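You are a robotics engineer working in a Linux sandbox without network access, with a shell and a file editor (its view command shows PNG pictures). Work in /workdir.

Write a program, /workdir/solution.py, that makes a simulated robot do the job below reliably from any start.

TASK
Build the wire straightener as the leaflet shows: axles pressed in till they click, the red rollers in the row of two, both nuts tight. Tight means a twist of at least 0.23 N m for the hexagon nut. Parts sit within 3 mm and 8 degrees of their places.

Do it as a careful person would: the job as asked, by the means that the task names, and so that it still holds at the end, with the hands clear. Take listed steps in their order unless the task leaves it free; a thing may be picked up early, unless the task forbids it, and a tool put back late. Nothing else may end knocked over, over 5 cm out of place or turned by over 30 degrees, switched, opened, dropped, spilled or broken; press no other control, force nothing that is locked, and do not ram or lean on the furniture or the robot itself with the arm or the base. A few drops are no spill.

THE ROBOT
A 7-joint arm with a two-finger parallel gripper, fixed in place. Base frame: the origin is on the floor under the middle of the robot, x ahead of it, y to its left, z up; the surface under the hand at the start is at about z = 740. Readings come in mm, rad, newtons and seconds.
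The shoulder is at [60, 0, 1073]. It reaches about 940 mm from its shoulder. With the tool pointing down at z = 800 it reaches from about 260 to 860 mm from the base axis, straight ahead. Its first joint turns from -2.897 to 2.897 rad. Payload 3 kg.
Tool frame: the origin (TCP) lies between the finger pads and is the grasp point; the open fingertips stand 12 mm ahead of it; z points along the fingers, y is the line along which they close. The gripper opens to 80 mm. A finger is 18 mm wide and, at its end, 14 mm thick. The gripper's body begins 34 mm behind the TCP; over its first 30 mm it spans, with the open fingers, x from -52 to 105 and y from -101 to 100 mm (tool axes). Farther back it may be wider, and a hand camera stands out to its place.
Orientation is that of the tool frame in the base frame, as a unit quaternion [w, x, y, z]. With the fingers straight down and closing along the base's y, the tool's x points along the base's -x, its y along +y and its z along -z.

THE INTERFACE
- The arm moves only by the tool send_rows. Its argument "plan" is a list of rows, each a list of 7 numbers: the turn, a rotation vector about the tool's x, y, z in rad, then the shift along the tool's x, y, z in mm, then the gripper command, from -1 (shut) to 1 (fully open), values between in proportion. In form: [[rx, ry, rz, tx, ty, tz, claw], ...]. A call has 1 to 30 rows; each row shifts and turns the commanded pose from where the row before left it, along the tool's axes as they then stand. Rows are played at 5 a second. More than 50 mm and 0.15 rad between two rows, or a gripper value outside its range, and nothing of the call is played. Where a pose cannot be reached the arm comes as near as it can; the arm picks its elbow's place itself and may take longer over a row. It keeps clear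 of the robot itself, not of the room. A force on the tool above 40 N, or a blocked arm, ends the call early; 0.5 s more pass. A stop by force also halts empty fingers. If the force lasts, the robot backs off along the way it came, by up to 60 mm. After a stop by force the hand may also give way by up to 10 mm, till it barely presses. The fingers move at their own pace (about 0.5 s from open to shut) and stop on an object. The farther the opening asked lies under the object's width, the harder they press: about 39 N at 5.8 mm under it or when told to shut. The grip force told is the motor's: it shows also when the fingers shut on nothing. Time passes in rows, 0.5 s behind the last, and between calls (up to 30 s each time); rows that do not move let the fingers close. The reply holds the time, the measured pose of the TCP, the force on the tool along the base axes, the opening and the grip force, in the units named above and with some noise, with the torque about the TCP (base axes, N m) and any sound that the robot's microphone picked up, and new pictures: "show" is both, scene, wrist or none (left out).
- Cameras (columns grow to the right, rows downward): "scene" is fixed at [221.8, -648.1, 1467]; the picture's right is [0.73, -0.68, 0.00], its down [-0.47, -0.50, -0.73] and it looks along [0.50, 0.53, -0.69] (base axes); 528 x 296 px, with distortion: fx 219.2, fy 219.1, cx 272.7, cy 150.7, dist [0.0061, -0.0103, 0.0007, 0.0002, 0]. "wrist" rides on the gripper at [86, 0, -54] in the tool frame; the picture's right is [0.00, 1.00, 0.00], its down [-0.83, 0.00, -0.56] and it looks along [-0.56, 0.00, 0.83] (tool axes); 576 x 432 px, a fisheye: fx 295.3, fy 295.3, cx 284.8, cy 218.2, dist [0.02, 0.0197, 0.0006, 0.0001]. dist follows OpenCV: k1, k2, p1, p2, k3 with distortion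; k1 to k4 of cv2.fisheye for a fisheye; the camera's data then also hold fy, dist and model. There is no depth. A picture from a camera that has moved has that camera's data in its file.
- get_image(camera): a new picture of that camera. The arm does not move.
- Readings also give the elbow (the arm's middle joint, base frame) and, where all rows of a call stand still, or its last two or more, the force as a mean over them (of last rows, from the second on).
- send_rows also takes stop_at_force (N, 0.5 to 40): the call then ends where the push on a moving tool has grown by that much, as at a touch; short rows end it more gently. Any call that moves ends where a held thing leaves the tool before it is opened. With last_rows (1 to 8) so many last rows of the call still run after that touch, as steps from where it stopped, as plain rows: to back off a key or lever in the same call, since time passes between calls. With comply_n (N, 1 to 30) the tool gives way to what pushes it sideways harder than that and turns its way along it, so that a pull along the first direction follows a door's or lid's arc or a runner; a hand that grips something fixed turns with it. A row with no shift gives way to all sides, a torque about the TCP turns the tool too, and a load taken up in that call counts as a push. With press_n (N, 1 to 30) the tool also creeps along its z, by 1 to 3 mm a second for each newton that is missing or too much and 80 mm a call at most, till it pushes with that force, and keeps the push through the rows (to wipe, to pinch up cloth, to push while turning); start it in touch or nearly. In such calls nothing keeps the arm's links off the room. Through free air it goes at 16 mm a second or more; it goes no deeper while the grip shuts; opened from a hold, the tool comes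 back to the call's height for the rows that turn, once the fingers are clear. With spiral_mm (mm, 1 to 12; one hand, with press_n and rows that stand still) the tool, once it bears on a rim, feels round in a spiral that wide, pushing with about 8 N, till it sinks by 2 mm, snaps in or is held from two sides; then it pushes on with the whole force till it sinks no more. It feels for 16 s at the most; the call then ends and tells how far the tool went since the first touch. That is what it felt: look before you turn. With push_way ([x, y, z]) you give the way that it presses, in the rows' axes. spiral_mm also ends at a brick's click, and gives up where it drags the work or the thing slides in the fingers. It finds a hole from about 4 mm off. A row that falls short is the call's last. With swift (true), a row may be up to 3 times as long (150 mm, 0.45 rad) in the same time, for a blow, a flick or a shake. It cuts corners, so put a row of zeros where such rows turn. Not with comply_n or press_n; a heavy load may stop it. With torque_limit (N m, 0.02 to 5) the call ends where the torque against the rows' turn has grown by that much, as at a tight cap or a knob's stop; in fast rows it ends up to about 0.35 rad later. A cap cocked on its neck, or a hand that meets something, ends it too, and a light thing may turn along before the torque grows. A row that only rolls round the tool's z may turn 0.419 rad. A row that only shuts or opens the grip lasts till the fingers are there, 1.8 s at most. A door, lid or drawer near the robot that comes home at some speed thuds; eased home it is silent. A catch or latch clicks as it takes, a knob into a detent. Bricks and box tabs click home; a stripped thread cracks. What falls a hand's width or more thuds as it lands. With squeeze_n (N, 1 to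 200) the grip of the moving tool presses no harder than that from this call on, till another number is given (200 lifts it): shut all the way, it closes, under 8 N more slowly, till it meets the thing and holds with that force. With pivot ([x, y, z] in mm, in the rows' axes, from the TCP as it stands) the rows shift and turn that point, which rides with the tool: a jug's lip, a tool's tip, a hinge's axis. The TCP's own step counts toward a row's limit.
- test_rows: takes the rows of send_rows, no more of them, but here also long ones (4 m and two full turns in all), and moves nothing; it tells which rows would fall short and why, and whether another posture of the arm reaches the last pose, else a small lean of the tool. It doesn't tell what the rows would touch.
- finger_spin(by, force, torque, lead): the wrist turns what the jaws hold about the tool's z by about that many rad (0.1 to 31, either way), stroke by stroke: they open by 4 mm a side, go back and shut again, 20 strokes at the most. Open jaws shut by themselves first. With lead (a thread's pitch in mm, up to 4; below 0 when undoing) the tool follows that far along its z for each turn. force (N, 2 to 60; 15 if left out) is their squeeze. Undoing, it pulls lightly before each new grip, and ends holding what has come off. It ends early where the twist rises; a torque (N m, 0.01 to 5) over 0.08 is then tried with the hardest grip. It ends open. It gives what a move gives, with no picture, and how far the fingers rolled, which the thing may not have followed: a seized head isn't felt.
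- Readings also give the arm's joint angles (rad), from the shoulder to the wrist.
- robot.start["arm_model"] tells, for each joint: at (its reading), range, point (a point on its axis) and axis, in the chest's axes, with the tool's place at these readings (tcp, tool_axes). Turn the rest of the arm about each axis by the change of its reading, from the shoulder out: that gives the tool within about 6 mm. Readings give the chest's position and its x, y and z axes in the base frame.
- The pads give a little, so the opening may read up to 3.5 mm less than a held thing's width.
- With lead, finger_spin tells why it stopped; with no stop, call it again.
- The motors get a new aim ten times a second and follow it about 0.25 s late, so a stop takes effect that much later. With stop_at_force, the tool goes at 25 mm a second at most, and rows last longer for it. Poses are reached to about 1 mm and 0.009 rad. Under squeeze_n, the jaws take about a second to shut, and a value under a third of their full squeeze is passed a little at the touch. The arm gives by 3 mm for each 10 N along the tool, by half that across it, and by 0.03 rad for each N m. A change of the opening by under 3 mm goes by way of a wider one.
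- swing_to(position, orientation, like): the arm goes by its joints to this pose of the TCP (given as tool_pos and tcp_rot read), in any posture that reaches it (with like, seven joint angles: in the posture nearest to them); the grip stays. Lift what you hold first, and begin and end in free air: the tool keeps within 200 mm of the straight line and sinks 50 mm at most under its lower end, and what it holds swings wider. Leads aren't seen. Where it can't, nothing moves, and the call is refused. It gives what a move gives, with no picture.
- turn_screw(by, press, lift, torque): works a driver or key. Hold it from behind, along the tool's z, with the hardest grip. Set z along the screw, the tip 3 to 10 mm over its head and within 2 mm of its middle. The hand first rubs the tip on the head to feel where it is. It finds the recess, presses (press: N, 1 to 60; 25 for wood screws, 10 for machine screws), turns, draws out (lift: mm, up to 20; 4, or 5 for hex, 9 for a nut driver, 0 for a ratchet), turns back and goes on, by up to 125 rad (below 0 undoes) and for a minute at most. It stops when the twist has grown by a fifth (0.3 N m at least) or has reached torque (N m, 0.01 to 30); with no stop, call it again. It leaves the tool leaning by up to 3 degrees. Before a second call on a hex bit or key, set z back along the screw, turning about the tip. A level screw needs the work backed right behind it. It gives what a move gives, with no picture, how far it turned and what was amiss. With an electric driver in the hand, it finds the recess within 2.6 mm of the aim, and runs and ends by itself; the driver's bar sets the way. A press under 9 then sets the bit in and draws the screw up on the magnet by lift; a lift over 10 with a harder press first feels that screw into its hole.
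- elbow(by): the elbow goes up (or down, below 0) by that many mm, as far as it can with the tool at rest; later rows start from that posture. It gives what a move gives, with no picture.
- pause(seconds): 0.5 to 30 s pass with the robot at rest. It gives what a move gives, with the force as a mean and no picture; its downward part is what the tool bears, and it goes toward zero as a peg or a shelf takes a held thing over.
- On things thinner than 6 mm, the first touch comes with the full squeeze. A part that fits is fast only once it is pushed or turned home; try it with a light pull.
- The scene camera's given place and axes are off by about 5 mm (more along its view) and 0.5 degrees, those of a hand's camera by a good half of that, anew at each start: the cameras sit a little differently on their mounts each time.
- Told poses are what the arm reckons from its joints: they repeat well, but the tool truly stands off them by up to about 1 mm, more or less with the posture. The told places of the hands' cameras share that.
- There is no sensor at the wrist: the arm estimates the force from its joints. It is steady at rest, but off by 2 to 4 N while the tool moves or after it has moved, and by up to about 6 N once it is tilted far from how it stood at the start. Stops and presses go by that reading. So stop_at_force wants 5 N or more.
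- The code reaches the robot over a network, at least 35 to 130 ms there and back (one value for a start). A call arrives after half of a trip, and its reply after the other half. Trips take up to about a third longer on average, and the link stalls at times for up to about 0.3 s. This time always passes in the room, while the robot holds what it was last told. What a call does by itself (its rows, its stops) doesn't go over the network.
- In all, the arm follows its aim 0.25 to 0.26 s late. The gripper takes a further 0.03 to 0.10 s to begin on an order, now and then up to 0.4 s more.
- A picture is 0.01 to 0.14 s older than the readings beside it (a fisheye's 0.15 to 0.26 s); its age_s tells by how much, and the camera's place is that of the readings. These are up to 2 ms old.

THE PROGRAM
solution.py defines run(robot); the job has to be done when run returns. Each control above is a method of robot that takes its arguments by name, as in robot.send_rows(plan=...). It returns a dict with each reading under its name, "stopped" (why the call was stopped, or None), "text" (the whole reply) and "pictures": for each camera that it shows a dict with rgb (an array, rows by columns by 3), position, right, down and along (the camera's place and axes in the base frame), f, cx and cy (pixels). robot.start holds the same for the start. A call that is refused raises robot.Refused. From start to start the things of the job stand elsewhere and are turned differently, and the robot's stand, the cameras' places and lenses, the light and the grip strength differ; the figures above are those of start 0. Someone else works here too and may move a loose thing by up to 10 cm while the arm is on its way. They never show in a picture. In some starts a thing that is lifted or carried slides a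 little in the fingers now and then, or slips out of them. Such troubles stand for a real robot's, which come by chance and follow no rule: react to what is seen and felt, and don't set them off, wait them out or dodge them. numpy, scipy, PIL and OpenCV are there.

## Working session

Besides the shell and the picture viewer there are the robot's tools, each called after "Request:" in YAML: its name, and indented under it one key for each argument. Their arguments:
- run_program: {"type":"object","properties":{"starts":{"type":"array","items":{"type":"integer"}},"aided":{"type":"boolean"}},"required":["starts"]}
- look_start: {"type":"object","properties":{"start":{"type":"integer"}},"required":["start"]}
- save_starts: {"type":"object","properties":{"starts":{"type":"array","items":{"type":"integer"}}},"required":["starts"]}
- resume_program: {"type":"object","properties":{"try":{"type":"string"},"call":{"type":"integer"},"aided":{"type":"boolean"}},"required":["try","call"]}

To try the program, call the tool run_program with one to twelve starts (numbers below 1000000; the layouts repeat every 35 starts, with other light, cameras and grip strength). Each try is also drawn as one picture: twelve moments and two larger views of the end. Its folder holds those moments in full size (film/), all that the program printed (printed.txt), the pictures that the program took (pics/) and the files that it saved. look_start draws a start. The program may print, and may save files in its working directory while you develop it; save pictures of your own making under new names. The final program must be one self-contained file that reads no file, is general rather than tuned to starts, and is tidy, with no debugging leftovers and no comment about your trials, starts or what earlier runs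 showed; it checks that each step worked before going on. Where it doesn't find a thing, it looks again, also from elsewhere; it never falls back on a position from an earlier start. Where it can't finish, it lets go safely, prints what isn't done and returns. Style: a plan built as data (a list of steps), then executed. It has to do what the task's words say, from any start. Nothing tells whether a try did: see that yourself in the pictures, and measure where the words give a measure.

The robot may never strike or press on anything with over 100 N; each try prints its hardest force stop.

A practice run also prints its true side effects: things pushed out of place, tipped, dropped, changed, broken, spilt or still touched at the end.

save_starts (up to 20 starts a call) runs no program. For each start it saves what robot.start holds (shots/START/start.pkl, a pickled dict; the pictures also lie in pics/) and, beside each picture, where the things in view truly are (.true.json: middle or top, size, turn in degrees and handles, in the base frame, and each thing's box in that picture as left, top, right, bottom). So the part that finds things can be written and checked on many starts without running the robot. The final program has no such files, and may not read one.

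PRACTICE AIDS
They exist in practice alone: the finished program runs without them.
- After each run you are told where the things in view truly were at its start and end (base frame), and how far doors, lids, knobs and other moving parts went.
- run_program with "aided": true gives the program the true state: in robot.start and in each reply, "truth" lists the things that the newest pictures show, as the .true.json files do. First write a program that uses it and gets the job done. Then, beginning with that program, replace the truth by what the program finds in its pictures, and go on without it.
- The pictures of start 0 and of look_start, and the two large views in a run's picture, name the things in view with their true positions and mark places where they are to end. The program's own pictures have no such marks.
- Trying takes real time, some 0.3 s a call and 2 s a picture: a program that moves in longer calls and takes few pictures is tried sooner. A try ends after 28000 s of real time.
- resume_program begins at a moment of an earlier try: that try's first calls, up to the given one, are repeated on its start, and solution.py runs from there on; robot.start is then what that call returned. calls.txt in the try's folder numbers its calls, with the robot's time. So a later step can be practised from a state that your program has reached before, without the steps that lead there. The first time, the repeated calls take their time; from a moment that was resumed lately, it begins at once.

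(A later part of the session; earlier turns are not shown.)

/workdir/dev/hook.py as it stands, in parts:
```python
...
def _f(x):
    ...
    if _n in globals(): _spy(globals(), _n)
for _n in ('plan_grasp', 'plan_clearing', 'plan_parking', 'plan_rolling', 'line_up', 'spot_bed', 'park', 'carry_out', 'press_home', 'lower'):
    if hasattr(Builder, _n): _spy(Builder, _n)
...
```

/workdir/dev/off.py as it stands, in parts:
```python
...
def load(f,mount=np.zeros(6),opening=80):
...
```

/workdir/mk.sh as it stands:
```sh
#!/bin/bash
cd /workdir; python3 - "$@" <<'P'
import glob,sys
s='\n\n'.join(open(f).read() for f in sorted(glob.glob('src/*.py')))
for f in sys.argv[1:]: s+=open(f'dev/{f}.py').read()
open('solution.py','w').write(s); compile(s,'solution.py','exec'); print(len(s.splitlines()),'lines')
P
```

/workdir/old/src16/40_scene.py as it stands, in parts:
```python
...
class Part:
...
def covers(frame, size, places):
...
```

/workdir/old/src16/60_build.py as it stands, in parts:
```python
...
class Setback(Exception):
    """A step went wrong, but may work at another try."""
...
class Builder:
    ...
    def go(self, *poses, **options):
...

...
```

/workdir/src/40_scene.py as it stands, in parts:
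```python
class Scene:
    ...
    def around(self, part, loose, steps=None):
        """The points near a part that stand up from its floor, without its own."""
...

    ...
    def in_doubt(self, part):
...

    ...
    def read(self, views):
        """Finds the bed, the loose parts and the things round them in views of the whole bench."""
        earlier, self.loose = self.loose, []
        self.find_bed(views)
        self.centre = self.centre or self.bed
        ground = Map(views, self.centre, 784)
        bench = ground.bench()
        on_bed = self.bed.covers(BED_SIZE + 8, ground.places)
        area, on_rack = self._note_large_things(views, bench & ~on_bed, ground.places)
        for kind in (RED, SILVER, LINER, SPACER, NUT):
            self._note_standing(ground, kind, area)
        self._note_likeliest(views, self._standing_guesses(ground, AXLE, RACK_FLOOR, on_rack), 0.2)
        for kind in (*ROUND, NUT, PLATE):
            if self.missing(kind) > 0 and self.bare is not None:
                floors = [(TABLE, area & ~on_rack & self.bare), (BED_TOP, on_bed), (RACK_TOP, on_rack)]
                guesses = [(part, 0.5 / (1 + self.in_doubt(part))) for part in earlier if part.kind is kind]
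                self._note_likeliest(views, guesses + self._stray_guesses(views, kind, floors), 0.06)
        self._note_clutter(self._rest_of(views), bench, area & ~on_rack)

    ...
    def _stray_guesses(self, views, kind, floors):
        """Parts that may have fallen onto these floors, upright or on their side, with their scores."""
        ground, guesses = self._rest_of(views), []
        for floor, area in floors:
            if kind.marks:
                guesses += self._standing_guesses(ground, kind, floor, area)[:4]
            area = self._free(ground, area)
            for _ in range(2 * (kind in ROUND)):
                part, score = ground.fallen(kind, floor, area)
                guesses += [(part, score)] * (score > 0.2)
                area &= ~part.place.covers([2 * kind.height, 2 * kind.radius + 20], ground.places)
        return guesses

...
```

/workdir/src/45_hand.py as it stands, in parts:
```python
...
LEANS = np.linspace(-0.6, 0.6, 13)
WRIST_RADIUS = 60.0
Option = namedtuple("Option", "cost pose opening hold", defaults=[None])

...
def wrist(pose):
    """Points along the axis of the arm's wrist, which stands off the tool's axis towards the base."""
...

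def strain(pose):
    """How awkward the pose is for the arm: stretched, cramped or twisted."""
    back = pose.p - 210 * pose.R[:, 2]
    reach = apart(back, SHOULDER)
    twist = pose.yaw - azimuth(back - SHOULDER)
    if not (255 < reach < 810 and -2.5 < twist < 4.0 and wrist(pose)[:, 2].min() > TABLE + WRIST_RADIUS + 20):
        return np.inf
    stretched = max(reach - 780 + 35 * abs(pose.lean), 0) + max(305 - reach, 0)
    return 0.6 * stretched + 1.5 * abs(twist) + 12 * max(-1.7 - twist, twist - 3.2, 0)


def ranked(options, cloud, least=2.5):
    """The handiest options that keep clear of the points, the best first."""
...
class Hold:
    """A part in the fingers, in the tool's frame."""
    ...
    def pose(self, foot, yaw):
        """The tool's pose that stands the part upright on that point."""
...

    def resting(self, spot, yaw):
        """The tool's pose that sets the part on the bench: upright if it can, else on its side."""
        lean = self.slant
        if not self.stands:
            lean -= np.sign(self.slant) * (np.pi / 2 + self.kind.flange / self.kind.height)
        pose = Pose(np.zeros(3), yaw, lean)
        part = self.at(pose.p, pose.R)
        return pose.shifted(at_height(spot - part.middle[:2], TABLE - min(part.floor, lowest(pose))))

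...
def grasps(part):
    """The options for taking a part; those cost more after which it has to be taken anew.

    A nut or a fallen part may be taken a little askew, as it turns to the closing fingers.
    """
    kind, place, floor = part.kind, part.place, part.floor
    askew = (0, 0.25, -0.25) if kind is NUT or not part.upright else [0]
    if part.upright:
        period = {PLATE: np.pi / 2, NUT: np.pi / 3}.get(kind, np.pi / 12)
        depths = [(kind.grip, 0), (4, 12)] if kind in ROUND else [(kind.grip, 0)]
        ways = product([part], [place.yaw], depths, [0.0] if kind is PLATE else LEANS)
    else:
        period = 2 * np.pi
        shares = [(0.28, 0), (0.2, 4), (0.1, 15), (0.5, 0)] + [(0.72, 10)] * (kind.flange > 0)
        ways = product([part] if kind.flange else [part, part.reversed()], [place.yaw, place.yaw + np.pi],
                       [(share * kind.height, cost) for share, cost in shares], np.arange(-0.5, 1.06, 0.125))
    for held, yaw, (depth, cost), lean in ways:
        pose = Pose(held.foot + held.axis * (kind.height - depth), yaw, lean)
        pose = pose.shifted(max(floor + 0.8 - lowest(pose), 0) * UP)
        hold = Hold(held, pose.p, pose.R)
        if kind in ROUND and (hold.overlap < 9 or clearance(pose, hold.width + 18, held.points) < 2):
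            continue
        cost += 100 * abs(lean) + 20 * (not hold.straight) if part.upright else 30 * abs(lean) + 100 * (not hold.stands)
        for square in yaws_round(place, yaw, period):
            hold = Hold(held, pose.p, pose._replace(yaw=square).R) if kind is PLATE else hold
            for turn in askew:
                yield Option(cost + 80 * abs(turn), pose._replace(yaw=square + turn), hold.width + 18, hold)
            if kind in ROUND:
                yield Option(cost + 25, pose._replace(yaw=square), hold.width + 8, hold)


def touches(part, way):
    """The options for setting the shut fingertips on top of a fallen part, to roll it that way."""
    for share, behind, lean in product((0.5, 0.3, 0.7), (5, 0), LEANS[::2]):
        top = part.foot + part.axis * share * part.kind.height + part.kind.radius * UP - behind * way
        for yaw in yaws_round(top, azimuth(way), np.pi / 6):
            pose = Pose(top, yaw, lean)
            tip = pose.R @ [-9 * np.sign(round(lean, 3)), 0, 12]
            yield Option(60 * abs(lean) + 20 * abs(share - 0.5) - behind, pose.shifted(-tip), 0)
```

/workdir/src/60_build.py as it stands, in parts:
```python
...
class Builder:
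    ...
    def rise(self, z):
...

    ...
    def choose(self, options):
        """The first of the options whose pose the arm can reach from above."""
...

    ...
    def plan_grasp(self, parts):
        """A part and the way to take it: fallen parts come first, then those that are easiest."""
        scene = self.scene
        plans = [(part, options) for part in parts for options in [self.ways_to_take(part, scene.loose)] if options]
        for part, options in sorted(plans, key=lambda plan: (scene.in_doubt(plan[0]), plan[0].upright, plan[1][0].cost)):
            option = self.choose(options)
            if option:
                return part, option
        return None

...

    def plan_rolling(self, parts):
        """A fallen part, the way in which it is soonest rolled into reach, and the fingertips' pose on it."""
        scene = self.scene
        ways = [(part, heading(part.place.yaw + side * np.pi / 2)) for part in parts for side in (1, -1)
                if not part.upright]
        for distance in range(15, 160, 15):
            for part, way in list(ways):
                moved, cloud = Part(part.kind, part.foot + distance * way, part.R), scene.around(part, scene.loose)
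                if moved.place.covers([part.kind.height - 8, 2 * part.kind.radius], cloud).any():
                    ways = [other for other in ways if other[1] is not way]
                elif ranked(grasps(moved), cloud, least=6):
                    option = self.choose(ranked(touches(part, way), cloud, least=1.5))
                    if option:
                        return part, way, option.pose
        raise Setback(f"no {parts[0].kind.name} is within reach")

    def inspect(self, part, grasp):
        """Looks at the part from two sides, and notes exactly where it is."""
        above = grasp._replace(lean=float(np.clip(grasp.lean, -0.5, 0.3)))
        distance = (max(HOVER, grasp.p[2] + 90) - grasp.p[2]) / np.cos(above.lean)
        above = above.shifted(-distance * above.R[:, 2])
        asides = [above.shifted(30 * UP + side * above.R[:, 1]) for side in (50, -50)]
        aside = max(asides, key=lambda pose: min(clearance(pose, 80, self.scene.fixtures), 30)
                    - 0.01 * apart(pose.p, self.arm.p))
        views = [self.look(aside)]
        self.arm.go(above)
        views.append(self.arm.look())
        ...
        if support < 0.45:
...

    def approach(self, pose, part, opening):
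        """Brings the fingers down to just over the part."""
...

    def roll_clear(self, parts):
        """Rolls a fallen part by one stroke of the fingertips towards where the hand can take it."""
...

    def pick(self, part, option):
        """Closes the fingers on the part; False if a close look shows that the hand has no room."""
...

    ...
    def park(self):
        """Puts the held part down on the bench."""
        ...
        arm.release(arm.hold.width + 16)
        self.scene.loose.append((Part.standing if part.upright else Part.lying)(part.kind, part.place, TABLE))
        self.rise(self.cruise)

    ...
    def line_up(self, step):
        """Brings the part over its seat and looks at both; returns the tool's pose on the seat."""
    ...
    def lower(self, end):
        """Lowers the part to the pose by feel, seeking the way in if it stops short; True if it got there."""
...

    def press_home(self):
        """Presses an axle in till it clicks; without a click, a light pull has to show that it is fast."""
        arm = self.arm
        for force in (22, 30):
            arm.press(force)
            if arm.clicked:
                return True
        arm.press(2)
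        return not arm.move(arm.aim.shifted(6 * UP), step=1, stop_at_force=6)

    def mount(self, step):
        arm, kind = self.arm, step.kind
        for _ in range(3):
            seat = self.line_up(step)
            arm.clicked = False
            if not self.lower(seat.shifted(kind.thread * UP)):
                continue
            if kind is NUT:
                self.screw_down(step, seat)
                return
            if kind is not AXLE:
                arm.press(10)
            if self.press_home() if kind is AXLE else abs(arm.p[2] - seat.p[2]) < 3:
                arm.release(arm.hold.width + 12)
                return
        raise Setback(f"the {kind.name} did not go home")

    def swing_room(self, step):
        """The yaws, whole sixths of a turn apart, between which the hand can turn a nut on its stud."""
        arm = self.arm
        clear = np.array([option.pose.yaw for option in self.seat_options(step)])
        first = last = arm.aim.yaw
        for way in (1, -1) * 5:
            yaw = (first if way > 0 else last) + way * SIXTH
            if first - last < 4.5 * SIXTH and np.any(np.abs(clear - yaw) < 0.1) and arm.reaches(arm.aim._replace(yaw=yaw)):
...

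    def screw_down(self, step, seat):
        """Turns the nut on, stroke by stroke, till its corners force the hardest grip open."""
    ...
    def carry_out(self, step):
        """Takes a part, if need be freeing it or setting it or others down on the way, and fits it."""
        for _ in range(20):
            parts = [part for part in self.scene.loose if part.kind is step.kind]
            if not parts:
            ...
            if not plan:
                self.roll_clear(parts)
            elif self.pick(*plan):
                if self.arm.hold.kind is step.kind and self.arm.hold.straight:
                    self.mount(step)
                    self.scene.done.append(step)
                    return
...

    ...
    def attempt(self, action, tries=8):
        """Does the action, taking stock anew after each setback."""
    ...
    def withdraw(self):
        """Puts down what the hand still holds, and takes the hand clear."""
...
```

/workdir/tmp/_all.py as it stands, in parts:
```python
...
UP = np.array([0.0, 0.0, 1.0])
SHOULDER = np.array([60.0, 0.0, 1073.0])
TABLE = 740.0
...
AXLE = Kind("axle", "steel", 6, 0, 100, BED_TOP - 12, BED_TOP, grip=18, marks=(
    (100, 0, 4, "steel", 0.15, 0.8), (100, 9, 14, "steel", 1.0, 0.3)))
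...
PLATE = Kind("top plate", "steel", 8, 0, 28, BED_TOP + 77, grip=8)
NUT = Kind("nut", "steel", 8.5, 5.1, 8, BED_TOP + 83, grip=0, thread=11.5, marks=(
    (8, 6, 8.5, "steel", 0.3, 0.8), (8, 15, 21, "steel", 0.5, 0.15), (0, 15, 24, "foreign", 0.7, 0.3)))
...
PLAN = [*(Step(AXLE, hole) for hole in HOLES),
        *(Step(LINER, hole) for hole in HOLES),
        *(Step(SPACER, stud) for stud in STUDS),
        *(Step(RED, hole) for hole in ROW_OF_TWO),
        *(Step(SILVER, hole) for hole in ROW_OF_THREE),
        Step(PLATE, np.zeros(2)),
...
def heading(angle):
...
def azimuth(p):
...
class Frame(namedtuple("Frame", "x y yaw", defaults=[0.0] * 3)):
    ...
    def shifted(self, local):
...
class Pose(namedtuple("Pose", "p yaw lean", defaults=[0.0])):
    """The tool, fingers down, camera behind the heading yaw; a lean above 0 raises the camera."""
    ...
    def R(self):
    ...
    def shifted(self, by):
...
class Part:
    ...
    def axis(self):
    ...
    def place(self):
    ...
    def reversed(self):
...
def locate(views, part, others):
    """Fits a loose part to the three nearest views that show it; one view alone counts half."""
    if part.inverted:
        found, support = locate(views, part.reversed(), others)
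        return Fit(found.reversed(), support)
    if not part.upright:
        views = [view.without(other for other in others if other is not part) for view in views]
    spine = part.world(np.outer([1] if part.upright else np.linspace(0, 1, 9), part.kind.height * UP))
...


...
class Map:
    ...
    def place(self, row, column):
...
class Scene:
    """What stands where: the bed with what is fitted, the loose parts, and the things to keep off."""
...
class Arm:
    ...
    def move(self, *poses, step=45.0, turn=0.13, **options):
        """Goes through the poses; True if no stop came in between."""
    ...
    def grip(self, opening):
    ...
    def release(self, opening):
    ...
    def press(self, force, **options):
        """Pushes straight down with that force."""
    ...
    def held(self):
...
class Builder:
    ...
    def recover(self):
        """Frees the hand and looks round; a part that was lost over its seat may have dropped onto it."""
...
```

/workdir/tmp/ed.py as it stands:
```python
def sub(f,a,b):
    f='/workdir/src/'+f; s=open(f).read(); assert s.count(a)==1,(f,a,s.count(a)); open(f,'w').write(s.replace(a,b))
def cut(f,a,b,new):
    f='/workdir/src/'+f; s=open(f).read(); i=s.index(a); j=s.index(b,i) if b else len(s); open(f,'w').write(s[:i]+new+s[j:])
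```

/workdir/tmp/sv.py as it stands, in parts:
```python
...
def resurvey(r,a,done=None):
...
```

View /workdir/tmp/a.png

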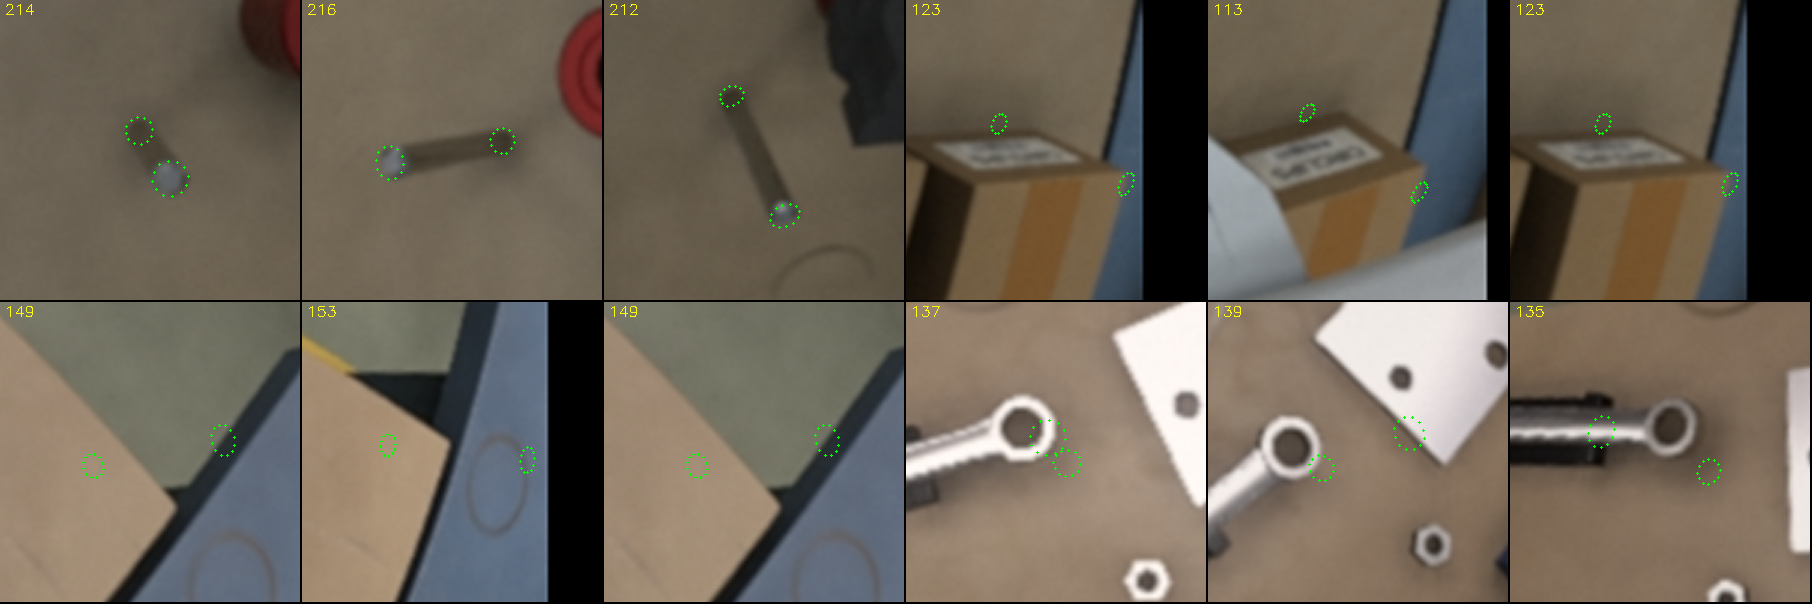

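```bash
cd /workdir; python3 - <<'P'
exec(open('tmp/ed.py').read())
sub('40_scene.py','(part, 0.5 / (1 + self.in_doubt(part)))','(part, 1 / (1 + 2 * self.in_doubt(part)))')
sub('40_scene.py','guesses += [(part, score)] * (score > 0.2)','guesses += [(part, 3 * score)] * (score > 0.2)')
cut('45_hand.py','    def resting','        pose = Pose(np.zeros(3), yaw, lean)','''    def resting(self, spot, yaw):
        """The tool's pose that sets the part on the bench: upright if it can, else on its side or its head."""
        quarters = 0 if self.stands else 1 if abs(self.slant) < 2.7 else 2
        lean = self.slant - np.sign(self.slant) * quarters * (np.pi / 2 + self.kind.flange / self.kind.height)
''')
sub('45_hand.py','''    if part.upright:
        period = {PLATE''','''    if part.inverted:
        period = np.pi / 12
        ways = product([part], [place.yaw], [(kind.height - kind.grip, 0)], (-0.85, -1.0))
    elif part.upright:
        period = {PLATE''')
sub('45_hand.py','''        cost += 100 * abs(lean) + 20 * (not hold.straight) if part.upright else 30 * abs(lean) + 100 * (not hold.stands)
''','''        if part.upright:
            cost += 100 * abs(lean) + 20 * (not hold.straight)
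        else:
            cost += 30 * abs(lean) + 100 * (not hold.stands) + 80 * (held is not part)
''')
sub('45_hand.py','''    """The options for setting the shut fingertips on top of a fallen part, to roll it that way."""
    for share, behind, lean in product((0.5, 0.3, 0.7), (5, 0), LEANS[::2]):''','''    """The options for setting the shut fingertips on top of a fallen part, to roll or drag it that way."""
    for share, behind, lean in product((0.5, 0.3, 0.7, 0.1, 0.9), (5, 0), LEANS[::2]):''')
cut('60_build.py','    def plan_rolling','    def inspect','''    def plan_shifting(self, parts):
        """A fallen part, the stroke that soonest rolls or drags it into reach, and the fingertips' pose on it."""
        scene = self.scene
        ways = [(part, quarter) for part in parts if not part.upright for quarter in range(4)]
        for distance in range(15, 300, 15):
            for part, quarter in list(ways):
                way = heading(part.place.yaw + quarter * np.pi / 2)
                moved = Part(part.kind, part.foot + distance * way, part.R)
                cloud = scene.around(moved, [other for other in scene.loose if other is not part])
                if moved.place.covers([part.kind.height - 8, 2 * part.kind.radius - 2], cloud).any():
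                    ways.remove((part, quarter))
                elif ranked(grasps(moved), cloud, least=6):
                    ways.remove((part, quarter))
                    stroke = way * (22 if quarter % 2 else min(distance, 60))
                    cloud = scene.around(part, scene.loose)
                    option = self.choose(ranked(touches(part, way), np.vstack([cloud, cloud - stroke]), least=1.5))
                    if option:
                        return part, stroke, option.pose
        raise Setback(f"no {parts[0].kind.name} is within reach")

''')
cut('60_build.py','    def roll_clear','    def pick','''    def shift(self, part, stroke, pose):
        """Moves a fallen part by one stroke of the fingertips; across its length it rolls half as far."""
        arm = self.arm
        self.approach(pose, part, 0)
        arm.move(pose.shifted(-4 * UP), step=3, stop_at_force=6)
        arm.go(arm.aim.shifted(-1.5 * UP))
        arm.move(arm.aim.shifted(stroke), step=3, stop_at_force=15)
        arm.go(arm.aim.shifted(6 * UP), step=2)
        gone = (arm.p - pose.p) * [1, 1, 0]
        part.foot = part.foot + (gone + part.axis * (gone @ part.axis)) / 2
        self.rise(self.cruise)
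        arm.grip(80)
        self.inspect(part, pose.shifted(gone))

''')
sub('60_build.py','self.roll_clear(parts)','self.shift(*self.plan_shifting(parts))')
sub('60_build.py','''        for part, options in sorted(plans, key=lambda plan: (scene.in_doubt(plan[0]), plan[0].upright, plan[1][0].cost)):
''','''        plans.sort(key=lambda plan: (scene.in_doubt(plan[0]), plan[0].axis[2] > 0.9, plan[1][0].cost))
        for part, options in plans:
''')
sub('60_build.py','''        self.scene.loose.append((Part.standing if part.upright else Part.lying)(part.kind, part.place, TABLE))
''','''        rested = (Part.standing if part.upright else Part.lying)(part.kind, part.place, TABLE)
        self.scene.loose.append(rested.reversed() if part.inverted else rested)
''')
cut('60_build.py','    def press_home','    def swing_room','''    def press_home(self):
        """Presses an axle in till it clicks; without a click, a light pull has to show that it is fast."""
        arm = self.arm
        for force in (22, 28):
            arm.press(force)
            if arm.clicked:
                return True
        arm.press(2)
        return not arm.move(arm.aim.shifted(10 * UP), step=2, stop_at_force=13)

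    def mount(self, step):
        """Fits the held part; False if it is an axle that does not click, and so has to be turned over."""
        arm, kind = self.arm, step.kind
        for _ in range(3):
            seat = self.line_up(step)
            arm.clicked = False
            if not self.lower(seat.shifted(kind.thread * UP)):
                continue
            if kind is NUT:
                self.screw_down(step, seat)
                return True
            if kind is not AXLE:
                arm.press(10)
                if abs(arm.p[2] - seat.p[2]) > 3:
                    continue
            elif not self.press_home():
                self.rise(self.cruise)
                arm.hold = Hold(arm.held.reversed(), arm.p, arm.R)
                return False
            arm.release(arm.hold.width + 12)
            return True
        raise Setback(f"the {kind.name} did not go home")

''')
sub('60_build.py','''                if self.arm.hold.kind is step.kind and self.arm.hold.straight:
                    self.mount(step)
                    self.scene.done''','''                if self.arm.hold.kind is step.kind and self.arm.hold.straight and self.mount(step):
                    self.scene.done''')
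sub('60_build.py','''        for _ in range(20):
            parts =''','''        for _ in range(30):
            parts =''')
P
sed -i "s/'plan_rolling'/'plan_shifting', 'shift'/" dev/hook.py
cat > dev/f1.py <<'P'


def run(robot):
    b = Builder(robot); arm = b.arm
    b.attempt(b.prepare, tries=3)
    def axles(): return [p for p in b.scene.loose if p.kind is AXLE]
    b.pick(*b.plan_grasp(axles())); b.rise(b.cruise)
    arm.hold = Hold(arm.held.reversed(), arm.p, arm.R)
    b.park(); b.pick(*b.plan_grasp(axles())); b.park()
    part = b.scene.loose[-1]
    b.inspect(part, Pose(part.middle, azimuth(part.middle)))
    for quarter in (1, 3, 0, 2):
        way = heading(part.place.yaw + quarter * np.pi / 2); before = part.middle
        option = b.choose(ranked(touches(part, way), b.scene.around(part, b.scene.loose), least=1.5))
        try: b.shift(part, way * (22 if quarter % 2 else 40), option.pose)
        except Setback as s: print('SB', s); b.scene.doubted.clear()
        print(quarter, _f(way), _f(part.middle - before), _f(part))
    b.attempt(partial(b.carry_out, PLAN[0]), tries=2)
    b.withdraw()
P
./mk.sh hook f1
```

```text
1671 lines
```

Request:
run_program:
  starts: [0]
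  aided: true

```text
start 0: the program crashed; ended at 81 s after 48 calls; force stops 0; side effects: none; picture: runs/023_start0/film.png
truly, at the start (base frame, mm): straightener bed middle [519.0, -10.0, 800.0], turned -90.0 degrees; bronze liner middle [708.0, 260.0, 778.0], turned -117.0 degrees; silver grooved roller middle [608.0, -219.0, 776.0], turned 15.0 degrees; bronze liner middle [712.0, 430.0, 778.0], turned -47.0 degrees; silver grooved roller middle [475.0, -245.0, 776.0], turned 80.0 degrees; bronze liner middle [327.0, 169.0, 778.0], turned -40.0 degrees; silver grooved roller middle [650.0, -353.0, 776.0], turned 28.0 degrees; bronze liner middle [379.0, 297.0, 778.0], turned 179.0 degrees; red grooved roller middle [444.0, -507.0, 776.0], turned 56.0 degrees; bronze liner middle [621.0, 136.0, 778.0], turned 179.0 degrees; red grooved roller middle [546.0, -426.0, 776.0], turned 113.0 degrees; black spacer tube middle [317.0, 370.0, 778.0], turned 111.0 degrees; black spacer tube middle [504.0, 232.0, 778.0], turned -83.0 degrees; top plate middle [381.0, -15.0, 754.0], turned -90.0 degrees; roller axle middle [597.0, 373.0, 794.0], turned -92.0 degrees; roller axle middle [596.0, 331.0, 794.0], turned -92.0 degrees
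truly, at the end (base frame, mm): straightener bed middle [519.0, -10.0, 800.0], turned -90.0 degrees; bronze liner middle [708.0, 260.0, 778.0], turned -117.0 degrees; silver grooved roller middle [608.0, -219.0, 776.0], turned 15.0 degrees; bronze liner middle [712.0, 430.0, 778.0], turned -47.0 degrees; silver grooved roller middle [475.0, -245.0, 776.0], turned 80.0 degrees; bronze liner middle [327.0, 169.0, 778.0], turned -40.0 degrees; silver grooved roller middle [650.0, -353.0, 776.0], turned 28.0 degrees; bronze liner middle [379.0, 297.0, 778.0], turned 179.0 degrees; red grooved roller middle [444.0, -507.0, 776.0], turned 56.0 degrees; bronze liner middle [621.0, 136.0, 778.0], turned 179.0 degrees; red grooved roller middle [546.0, -426.0, 776.0], turned 113.0 degrees; black spacer tube middle [317.0, 370.0, 778.0], turned 111.0 degrees; black spacer tube middle [504.0, 232.0, 778.0], turned -83.0 degrees; top plate middle [381.0, -15.0, 754.0], turned -90.0 degrees; roller axle middle [597.0, 374.0, 794.0], turned -77.0 degrees; roller axle middle [596.0, 331.0, 794.0], turned -92.0 degrees
# 48 Traceback (most recent call last):
  File "<frozen runpy>", line 203, in _run_module_as_main
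  File "<frozen runpy>", line 88, in _run_code
  File "solution.py", line 1659, in run
    b.pick(*b.plan_grasp(axles())); b.rise(b.cruise)
                                    ~~~~~~^^^^^^^^^^
  File "solution.py", line 1168, in rise
    self.arm.go(self.arm.aim.at(z), step=min(self.pace, 30))
    ~~~~~~~~~~~^^^^^^^^^^^^^^^^^^^^^^^^^^^^^^^^^^^^^^^^^^^^^
  File "solution.py", line 1101, in go
    if not self.move(*poses, **options):
           ~~~~~~~~~^^^^^^^^^^^^^^^^^^^
  File "solution.py", line 1098, in move
    return all(self._send(self._rows(way[k:k + 30]), way[k:k + 30], **options) for k in range(0, len(way), 30))
  File "solution.py", line 1098, in <genexpr>
    return all(self._send(self._rows(way[k:k + 30]), way[k:k + 30], **options) for k in range(0, len(way), 30))
               ~~~~~~~~~~^^^^^^^^^^^^^^^^^^^^^^^^^^^^^^^^^^^^^^^^^^^^^^^^^^^^^
  File "solution.py", line 1059, in _send
    raise Setback(f"the {name} slipped out of the fingers")
<run_path>.Setback: the axle slipped out of the fingers
```

```bash
cd /workdir; python3 - <<'P'
import pickle
for s in (8,9,10,11): print(s,pickle.load(open(f'shots/{s}/start.pkl','rb'))['tool_pos'])
P
tail -4 runs/023_start0/log.txt | cut -c1-200
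```

```text
8 [371.3, 418.7, 1083.2]
9 [458.3, 274.7, 1069.9]
10 [37.4, 516.1, 1042.3]
11 [402.4, 385.9, 1094.1]
pick [ axle@(597.5,373.6,0.0) [7.32 Pose([596.8, 374.2, 826.0],1.05,0.00) 30.00 Hold(axle,[0.0, 0.0, 82.0],-0.000)]] -> True Hold(axle,[-0.29, 0.0, 81.4],-0.000) 
  #47 t80.1 rise<run<<module> n7  p[597.7, 373.7, 936.1] F[0.0, 1.0, 2.2] Mz-0.42 o0.0 g30.8 stopped in row 7: the held thing left the tool; the commanded pose is now the measured one
  #48 t81.2 grip<release<rise n1  p[597.1, 373.4, 934.1] F[1.4, -0.4, 1.0] Mz-0.21 o79.7 g0.1 
SETBACK the axle slipped out of the fingers
```

```bash
cd /workdir; python3 - <<'P'
s=open('dev/f1.py').read()
s=s.replace("def run(robot):\n","_run = run\ndef run(robot):\n    if abs(robot.start['tool_pos'][0] - 371.3) > 0.5: return _run(robot)\n")
open('dev/f1.py','w').write(s)
P
./mk.sh hook f1
```

```text
1673 lines
```

Request:
run_program:
  starts: [8,9]
  aided: true

```text
start 8: the program crashed; ended at 100 s after 64 calls; force stops 0; side effects: none; picture: runs/024_start8/film.png
truly, at the start (base frame, mm): straightener bed middle [499.0, 296.0, 800.0], turned -51.0 degrees; bronze liner middle [372.0, 688.0, 778.0], turned 62.0 degrees; silver grooved roller middle [656.0, 61.0, 776.0], turned -81.0 degrees; bronze liner middle [623.0, 329.0, 778.0], turned 47.0 degrees; silver grooved roller middle [824.0, 123.0, 776.0], turned -154.0 degrees; bronze liner middle [184.0, 509.0, 778.0], turned 62.0 degrees; silver grooved roller middle [797.0, -13.0, 776.0], turned 138.0 degrees; bronze liner middle [181.0, 429.0, 778.0], turned 125.0 degrees; red grooved roller middle [683.0, 157.0, 776.0], turned -101.0 degrees; bronze liner middle [259.0, 335.0, 778.0], turned 164.0 degrees; red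 grooved roller middle [863.0, 32.0, 776.0], turned -133.0 degrees; black spacer tube middle [234.0, 258.0, 778.0], turned 127.0 degrees; black spacer tube middle [428.0, 570.0, 778.0], turned 2.0 degrees; top plate middle [413.0, 185.0, 754.0], turned -47.0 degrees; roller axle middle [287.0, 604.0, 794.0], turned -45.0 degrees; roller axle middle [317.0, 574.0, 794.0], turned -45.0 degrees
truly, at the end (base frame, mm): straightener bed middle [499.0, 296.0, 800.0], turned -51.0 degrees; bronze liner middle [372.0, 688.0, 778.0], turned 62.0 degrees; silver grooved roller middle [656.0, 61.0, 776.0], turned -81.0 degrees; bronze liner middle [623.0, 329.0, 778.0], turned 47.0 degrees; silver grooved roller middle [824.0, 123.0, 776.0], turned -154.0 degrees; bronze liner middle [184.0, 509.0, 778.0], turned 62.0 degrees; silver grooved roller middle [797.0, -13.0, 776.0], turned 138.0 degrees; bronze liner middle [181.0, 429.0, 778.0], turned 125.0 degrees; red grooved roller middle [683.0, 157.0, 776.0], turned -101.0 degrees; bronze liner middle [259.0, 335.0, 778.0], turned 164.0 degrees; red grooved roller middle [863.0, 32.0, 776.0], turned -133.0 degrees; black spacer tube middle [234.0, 258.0, 778.0], turned 127.0 degrees; black spacer tube middle [428.0, 570.0, 778.0], turned 2.0 degrees; top plate middle [413.0, 185.0, 754.0], turned -47.0 degrees; roller axle middle [140.0, 656.0, 790.0], turned -60.0 degrees; roller axle middle [376.0, 515.0, 794.0], turned -45.0 degrees
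# 64 Traceback (most recent call last):
  File "<frozen runpy>", line 203, in _run_module_as_main
  File "<frozen runpy>", line 88, in _run_code
  File "solution.py", line 1663, in run
    b.park(); b.pick(*b.plan_grasp(axles())); b.park()
              ~~~~~~^^^^^^^^^^^^^^^^^^^^^^^^
  File "solution.py", line 1623, in w
    r = old(*a, **k)
  File "solution.py", line 1330, in pick
    raise Setback(f"the hand met something on its way to the {part.kind.name}")
<run_path>.Setback: the hand met something on its way to the axle

start 9: the program ran to its end; ended at 1091 s after 671 calls; force stops 0; side effects: none; picture: runs/024_start9/film.png
truly, at the start (base frame, mm): straightener bed middle [522.0, 328.0, 800.0], turned -44.0 degrees; bronze liner middle [162.0, 395.0, 778.0], turned 137.0 degrees; silver grooved roller middle [652.0, 154.0, 776.0], turned -112.0 degrees; bronze liner middle [614.0, 382.0, 778.0], turned -23.0 degrees; silver grooved roller middle [728.0, 238.0, 776.0], turned 40.0 degrees; bronze liner middle [213.0, 493.0, 778.0], turned 75.0 degrees; silver grooved roller middle [789.0, -49.0, 776.0], turned -143.0 degrees; bronze liner middle [491.0, 520.0, 778.0], turned 169.0 degrees; red grooved roller middle [782.0, 110.0, 776.0], turned -66.0 degrees; bronze liner middle [155.0, 467.0, 778.0], turned -166.0 degrees; red grooved roller middle [851.0, 272.0, 776.0], turned -99.0 degrees; black spacer tube middle [322.0, 773.0, 778.0], turned 53.0 degrees; black spacer tube middle [263.0, 397.0, 778.0], turned 20.0 degrees; top plate middle [384.0, 256.0, 754.0], turned 145.0 degrees; roller axle middle [315.0, 667.0, 794.0], turned -54.0 degrees; roller axle middle [340.0, 633.0, 794.0], turned -54.0 degrees
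truly, at the end (base frame, mm): straightener bed middle [522.0, 327.0, 800.0], turned -44.0 degrees; silver grooved roller middle [599.0, 293.0, 797.0], turned -127.0 degrees; red grooved roller middle [474.0, 334.0, 797.0], turned 54.0 degrees; red grooved roller middle [530.0, 279.0, 797.0], turned 156.0 degrees; black spacer tube middle [614.0, 239.0, 796.0], turned 68.0 degrees; black spacer tube middle [430.0, 416.0, 796.0], turned -39.0 degrees; top plate middle [522.0, 328.0, 849.0], turned -44.0 degrees; roller axle middle [485.0, 404.0, 795.0], turned -144.0 degrees; roller axle middle [542.0, 348.0, 795.0], turned -144.0 degrees; roller axle middle [600.0, 293.0, 795.0], turned -69.0 degrees; roller axle middle [473.0, 334.0, 795.0], turned -84.0 degrees; hexagon nut middle [430.0, 417.0, 845.0], turned 114.0 degrees; hexagon nut middle [614.0, 238.0, 845.0], turned 159.0 degrees; bench spanner middle [613.0, 17.0, 757.0], turned -48.0 degrees; spanner rest middle [613.0, 17.0, 747.0], turned -48.0 degrees
```

```bash
cd /workdir; python3 tmp/lg.py 024_start8 46 70 | cut -c1-200; python3 tmp/lg.py 024_start9 0 700 'SETBACK|^park|plan_clear|plan_park' | cut -c1-170
```

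```text
plan_parking [] -> [[139.61, 656.6] Pose([139.6, 656.3, 821.9],1.57,0.00)]
#49 t79.7 look n1  p[140.0, 657.1, 966.9] F[0.5, -1.8, 0.5] Mz0.14 o11.5 g31.0
fit_held [V49 axle@(140.0,657.3,-90.2)z885ax-1.000] -> [axle@(139.6,657.8,-90.2)z885ax-1.000 0.88]
#50 t81.8 park<run<<module> n7  p[139.5, 656.8, 837.2] F[0.6, 0.5, 0.8] Mz0.02 o11.5 g30.7
#51 t83.8 park<run<<module> n7 {'saf': 6} p[139.5, 656.1, 822.1] F[-0.9, 0.6, 0.7] Mz0.09 o11.5 g31.0 stopped in row 7: the force on the tool changed by as much as was asked;
#52 t84.9 grip n1  p[139.5, 656.1, 822.1] F[-1.1, 1.7, -0.5] Mz0.11 o27.6 g0.1
park [] -> None
plan_grasp [axle@(139.0,656.4,89.8)ax-1.000 [111.95 Pose([139.0, 656.4, 822.0],1.31,-0.85) 30.00 Hold(axle,[-13.52, 0.0, -11.88],2.292)]]
#56 t89.6 look n1  p[174.7, 596.0, 942.2] F[-1.4, -0.5, -0.3] Mz-0.01 o27.6 g0.1
#57 t90.7 inspect n2  p[126.7, 608.4, 911.6] F[0.1, -0.9, -0.4] Mz-0.01 o27.6 g0.0
#58 t91.5 look n1  p[126.2, 608.4, 911.5] F[-0.8, -0.8, 0.9] Mz-0.04 o27.6 g0.1
fit_standing [[V58 V56] axle@(139.0,656.4,-90.2)] -> [axle@(139.3,654.8,-90.2) 0.72]
plan_grasp [axle@(139.3,654.8,89.8)ax-1.000 [111.95 Pose([139.3, 654.8, 822.0],1.31,-0.85) 30.00 Hold(axle,[-13.52, 0.0, -11.88],2.292)]]
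#60 t92.6 grip n1  p[126.2, 608.4, 911.5] F[-0.7, -1.3, 1.0] Mz-0.01 o32.4 g0.1
#63 t95.8 approach n2  p[139.5, 655.1, 910.0] F[0.7, 1.0, 1.4] Mz-0.08 o29.4 g0.0
#64 t99.8 pick<run<<module> n9 {'saf': 9} p[140.3, 655.3, 829.4] F[-0.2, 0.0, 1.5] Mz-0.06 o29.4 g0.1 out of reach, approached as far as the arm can: row 9 (row 9: joint 6 at its end (1 is at the shou
SETBACK the hand met something on its way to the axle
plan_parking [] -> [[162.68, 623.51] Pose([162.7, 623.7, 754.2],1.57,0.20)]
park [] -> None
plan_clearing None
plan_parking [] -> [[250.68, 495.51] Pose([250.7, 495.5, 796.0],1.05,-0.20)]
park [] -> None
```

```bash
cd /workdir; uptime; nproc; ps aux --sort=-%cpu | head -5 | cut -c1-150; grep -n "#6[0-4]\|#5[3-9]" runs/024_start8/log.txt | cut -c1-420 | tail -5; tail -12 runs/024_start8/calls.txt | cut -c1-200; python3 - <<'P'
import pickle
d=pickle.load(open('/workdir/shots/8/start.pkl','rb'))
m=d['arm_model']; print(m if not isinstance(m,dict) else {k:v for k,v in m.items()})
P
ls -la --time-style=full-iso runs/024_start9/pics | sed -n '4p;40p;80p;$p'
```

```text
 19:27:41 up 10:44,  0 users,  load average: 0.14, 0.04, 0.01
2
USER       PID %CPU %MEM    VSZ   RSS TTY      STAT START   TIME COMMAND
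root         1  0.2  0.3  65672 13496 ?        S<Ll 08:43   1:47 /process_api --firecracker-init --addr 0.0.0.0:2024 --max-ws-buffer-size 32768 --bloc
root      4945  0.2  0.0      0     0 ?        I    18:17   0:09 [kdamond.0]
root      4845  0.0  0.0      0     0 ?        I    16:37   0:02 [kworker/0:2-virtio_vsock]
84:  #60 t92.6 grip<approach<pick n1  p[126.2, 608.4, 911.5] F[-0.7, -1.3, 1.0] Mz-0.01 o32.4 g0.1 
85:  #61 t93.4 rise<travel<approach n1  p[126.7, 608.5, 920.4] F[-2.4, 0.6, 0.0] Mz-0.17 o29.4 g0.1 
86:  #62 t94.8 travel<approach<pick n4  p[138.7, 655.2, 919.6] F[-1.2, -0.1, 0.9] Mz-0.13 o29.4 g0.0 
87:  #63 t95.8 approach<pick<run n2  p[139.5, 655.1, 910.0] F[0.7, 1.0, 1.4] Mz-0.08 o29.4 g0.0 
88:  #64 t99.8 pick<run<<module> n9 {'stop_at_force': 9} p[140.3, 655.3, 829.4] F[-0.2, 0.0, 1.5] Mz-0.06 o29.4 g0.1 out of reach, approached as far as the arm can: row 9 (row 9: joint 6 at its end (1 is at the shoulder); short by 8.0 mm and 0.0 rad)
53 86.3 s send_rows
54 87.0 s test_rows
55 88.8 s send_rows
56 89.6 s send_rows
57 90.7 s send_rows
58 91.5 s send_rows
59 91.8 s test_rows
60 92.6 s send_rows
61 93.4 s send_rows
62 94.8 s send_rows
63 95.8 s send_rows
64 99.8 s send_rows
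{'at': [0.9231, -0.08552, 0.00838, 2.13785, 0.00105, 1.08909, 0.93183], 'range': [[-2.86234, 2.86234], [-1.72788, 1.72788], [-2.86234, 2.86234], [0.10472, 3.03687], [-2.86234, 2.86234], [-0.57596, 3.12414], [-3.64774, 2.07694]], 'point': [[60.0, 0.0, 0.0], [60.0, 0.0, 0.0], [43.7, -21.5, 314.8], [92.8, 44.5, 321.9], [318.6, 348.2, 217.1], [318.6, 348.2, 217.1], [371.2, 418.8, 110.1]], 'axis': [[0.0, 0.0, 1.0], [-0.7975, 0.6033, 0.0], [-0.0515, -0.0681, 0.9963], [-0.8026, 0.5966, -0.0007], [0.529, 0.7111, -0.4632], [-0.8023, 0.5969, 0.0001], [0.0, 0.0002, -1.0]], 'slides': [False, False, False, False, False, False, False], 'tcp': [371.2, 418.8, 10.1], 'tool_axes': [[-1.0, 0.0008, 0.0], [0.0008, 1.0, 0.0002], [0.0, 0.0002, -1.0]]}
-rw-r--r-- 1 agent agent    274 1970-01-01 00:00:00.000000000 +0000 000_scene.json
-rw-r--r-- 1 agent agent    267 1970-01-01 00:00:00.000000000 +0000 046_wrist.json
-rw-r--r-- 1 agent agent    269 1970-01-01 00:00:00.000000000 +0000 199_wrist.json
-rw-r--r-- 1 agent agent 301022 1970-01-01 00:00:00.000000000 +0000 632_wrist.png
```

```bash
cd /workdir; python3 - <<'P'
exec(open('tmp/ed.py').read())
sub('45_hand.py','''def strain(pose):''','''def wrist_bend(pose):
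    """The angle of the arm's sixth joint, from the triangle of upper arm and forearm."""
    line = wrist(pose)[1] - SHOULDER
    span = np.linalg.norm(line)
    corner = np.arccos(min((FOREARM ** 2 + span ** 2 - UPPER_ARM ** 2) / (2 * FOREARM * span), 1))
    return 1.36 - corner + np.arcsin(line[2] / span) - np.arcsin(pose.R[:, 2] @ heading(azimuth(line)))


def strain(pose):''')
sub('45_hand.py','WRIST_RADIUS = 60.0\n','UPPER_ARM, FOREARM, WRIST_RADIUS = 326.6, 392.8, 60.0\n')
sub('45_hand.py','''    if not (255 < reach < 810 and -2.5 < twist < 4.0 and wrist(pose)[:, 2].min() > TABLE + WRIST_RADIUS + 20):
        return np.inf
''','''    if not (255 < reach < 810 and -2.5 < twist < 4.0):
        return np.inf
    if wrist(pose)[:, 2].min() < TABLE + WRIST_RADIUS + 20 or wrist_bend(pose) < -0.5:
        return np.inf
''')
P
python3 - <<'P'
exec(open('/workdir/dev/off.py').read())
for s in (8,9,10,11):
    d=pickle.load(open(f'shots/{s}/start.pkl','rb')); print(d['arm_model']['at'][5], wrist_bend(Pose(np.array(d['tool_pos']),0.0)))
print(wrist_bend(Pose(np.array([139.3,654.8,829.4]),1.31,-.85)),wrist_bend(Pose(np.array([139.3,654.8,822]),1.31,-.85)))
for r in (330,450,600,750): print(r,[round(wrist_bend(Pose(np.array([r,0,756.]),0,l)),2) for l in (-.6,-.3,0,.5)])
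import cProfile,pstats
exec(open('/workdir/tmp/sv.py').read().split('\nif __name__')[0])
Scene._note_likeliest=_nl
cProfile.run("resurvey('022_start3',217)",'tmp/prof'); pstats.Stats('tmp/prof').sort_stats('cumtime').print_stats(22)
P
```

```text
1.08909 1.090167625517263
1.04545 1.0443788768011362
0.98454 0.9842982478393957
1.11596 1.11538363824129
-0.5854950436202091 -0.5958486965976384
330 [np.float64(-1.4), np.float64(-0.78), np.float64(-0.17), np.float64(0.61)]
450 [np.float64(-0.97), np.float64(-0.43), np.float64(0.08), np.float64(0.82)]
600 [np.float64(-0.6), np.float64(-0.12), np.float64(0.36), np.float64(1.11)]
750 [np.float64(-0.26), np.float64(0.2), np.float64(0.68), np.float64(1.67)]
022_start3 217 2 24.4 missing {}
Wed Dec 23 19:29:02 2026    tmp/prof

         12236182 function calls (12231595 primitive calls) in 35.480 seconds

   Ordered by: cumulative time
   List reduced from 570 to 22 due to restriction <22>

   ncalls  tottime  percall  cumtime  percall filename:lineno(function)
        1    0.000    0.000   35.483   35.483 {built-in method builtins.exec}
        1    0.011    0.011   35.483   35.483 <string>:1(<module>)
        1    0.005    0.005   35.473   35.473 <string>:9(resurvey)
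        2    0.001    0.001   34.457   17.228 /workdir/tmp/_all.py:745(read)
        3    0.001    0.000   15.254    5.085 /workdir/tmp/_all.py:819(_note_likeliest)
       33    0.002    0.000   15.243    0.462 /workdir/tmp/_all.py:526(locate)
      135    0.020    0.000   14.588    0.108 /workdir/tmp/_all.py:384(fit)
       28    0.002    0.000   13.984    0.499 /workdir/tmp/_all.py:474(fit_standing)
      133    0.002    0.000   13.968    0.105 /workdir/tmp/_all.py:453(fit_part)
    18512    0.528    0.000   11.235    0.001 /workdir/tmp/_all.py:395(misses)
       70    0.252    0.004    9.046    0.129 /workdir/tmp/_all.py:601(share)
      528    0.481    0.001    8.794    0.017 /workdir/tmp/_all.py:589(layers)
```

```bash
cd /workdir; cat > dev/f1.py <<'P'


_run = run
def run(robot):
    if abs(robot.start['tool_pos'][0] - 371.3) > 0.2 or abs(robot.start['tool_pos'][1] - 418.7) > 0.2: return _run(robot)
    b = Builder(robot); arm = b.arm
    b.attempt(b.prepare, tries=3)
    def axles(): return [p for p in b.scene.loose if p.kind is AXLE]
    try:
        b.pick(*b.plan_grasp(axles())); b.rise(b.cruise)
        arm.hold = Hold(arm.held.reversed(), arm.p, arm.R)
        b.park(); b.pick(*b.plan_grasp(axles())); b.park()
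        part = b.scene.loose[-1]
        b.inspect(part, Pose(part.middle, azimuth(part.middle)))
        for quarter in (1, 3, 0, 2):
            way = heading(part.place.yaw + quarter * np.pi / 2); before = part.middle
            option = b.choose(ranked(touches(part, way), b.scene.around(part, b.scene.loose), least=1.5))
            try: b.shift(part, way * (22 if quarter % 2 else 40), option.pose)
            except Setback as s: print('SB', s); b.scene.doubted.clear()
            print(quarter, _f(way), _f(part.middle - before), _f(part))
        for k in range(2):
            b.pick(*b.plan_grasp([b.scene.loose[-1]])); b.park()
            if b.scene.loose[-1].upright: break
        b.scene.loose = [p for p in b.scene.loose[:-1] if p.kind is not AXLE] + b.scene.loose[-1:]
    except Setback as s: print('SB', s); b.recover()
    try: b.attempt(partial(b.carry_out, PLAN[0]), tries=2)
    except Setback as s: print('SB', s)
    b.withdraw()
P
./mk.sh hook f1
```

```text
1690 lines
```

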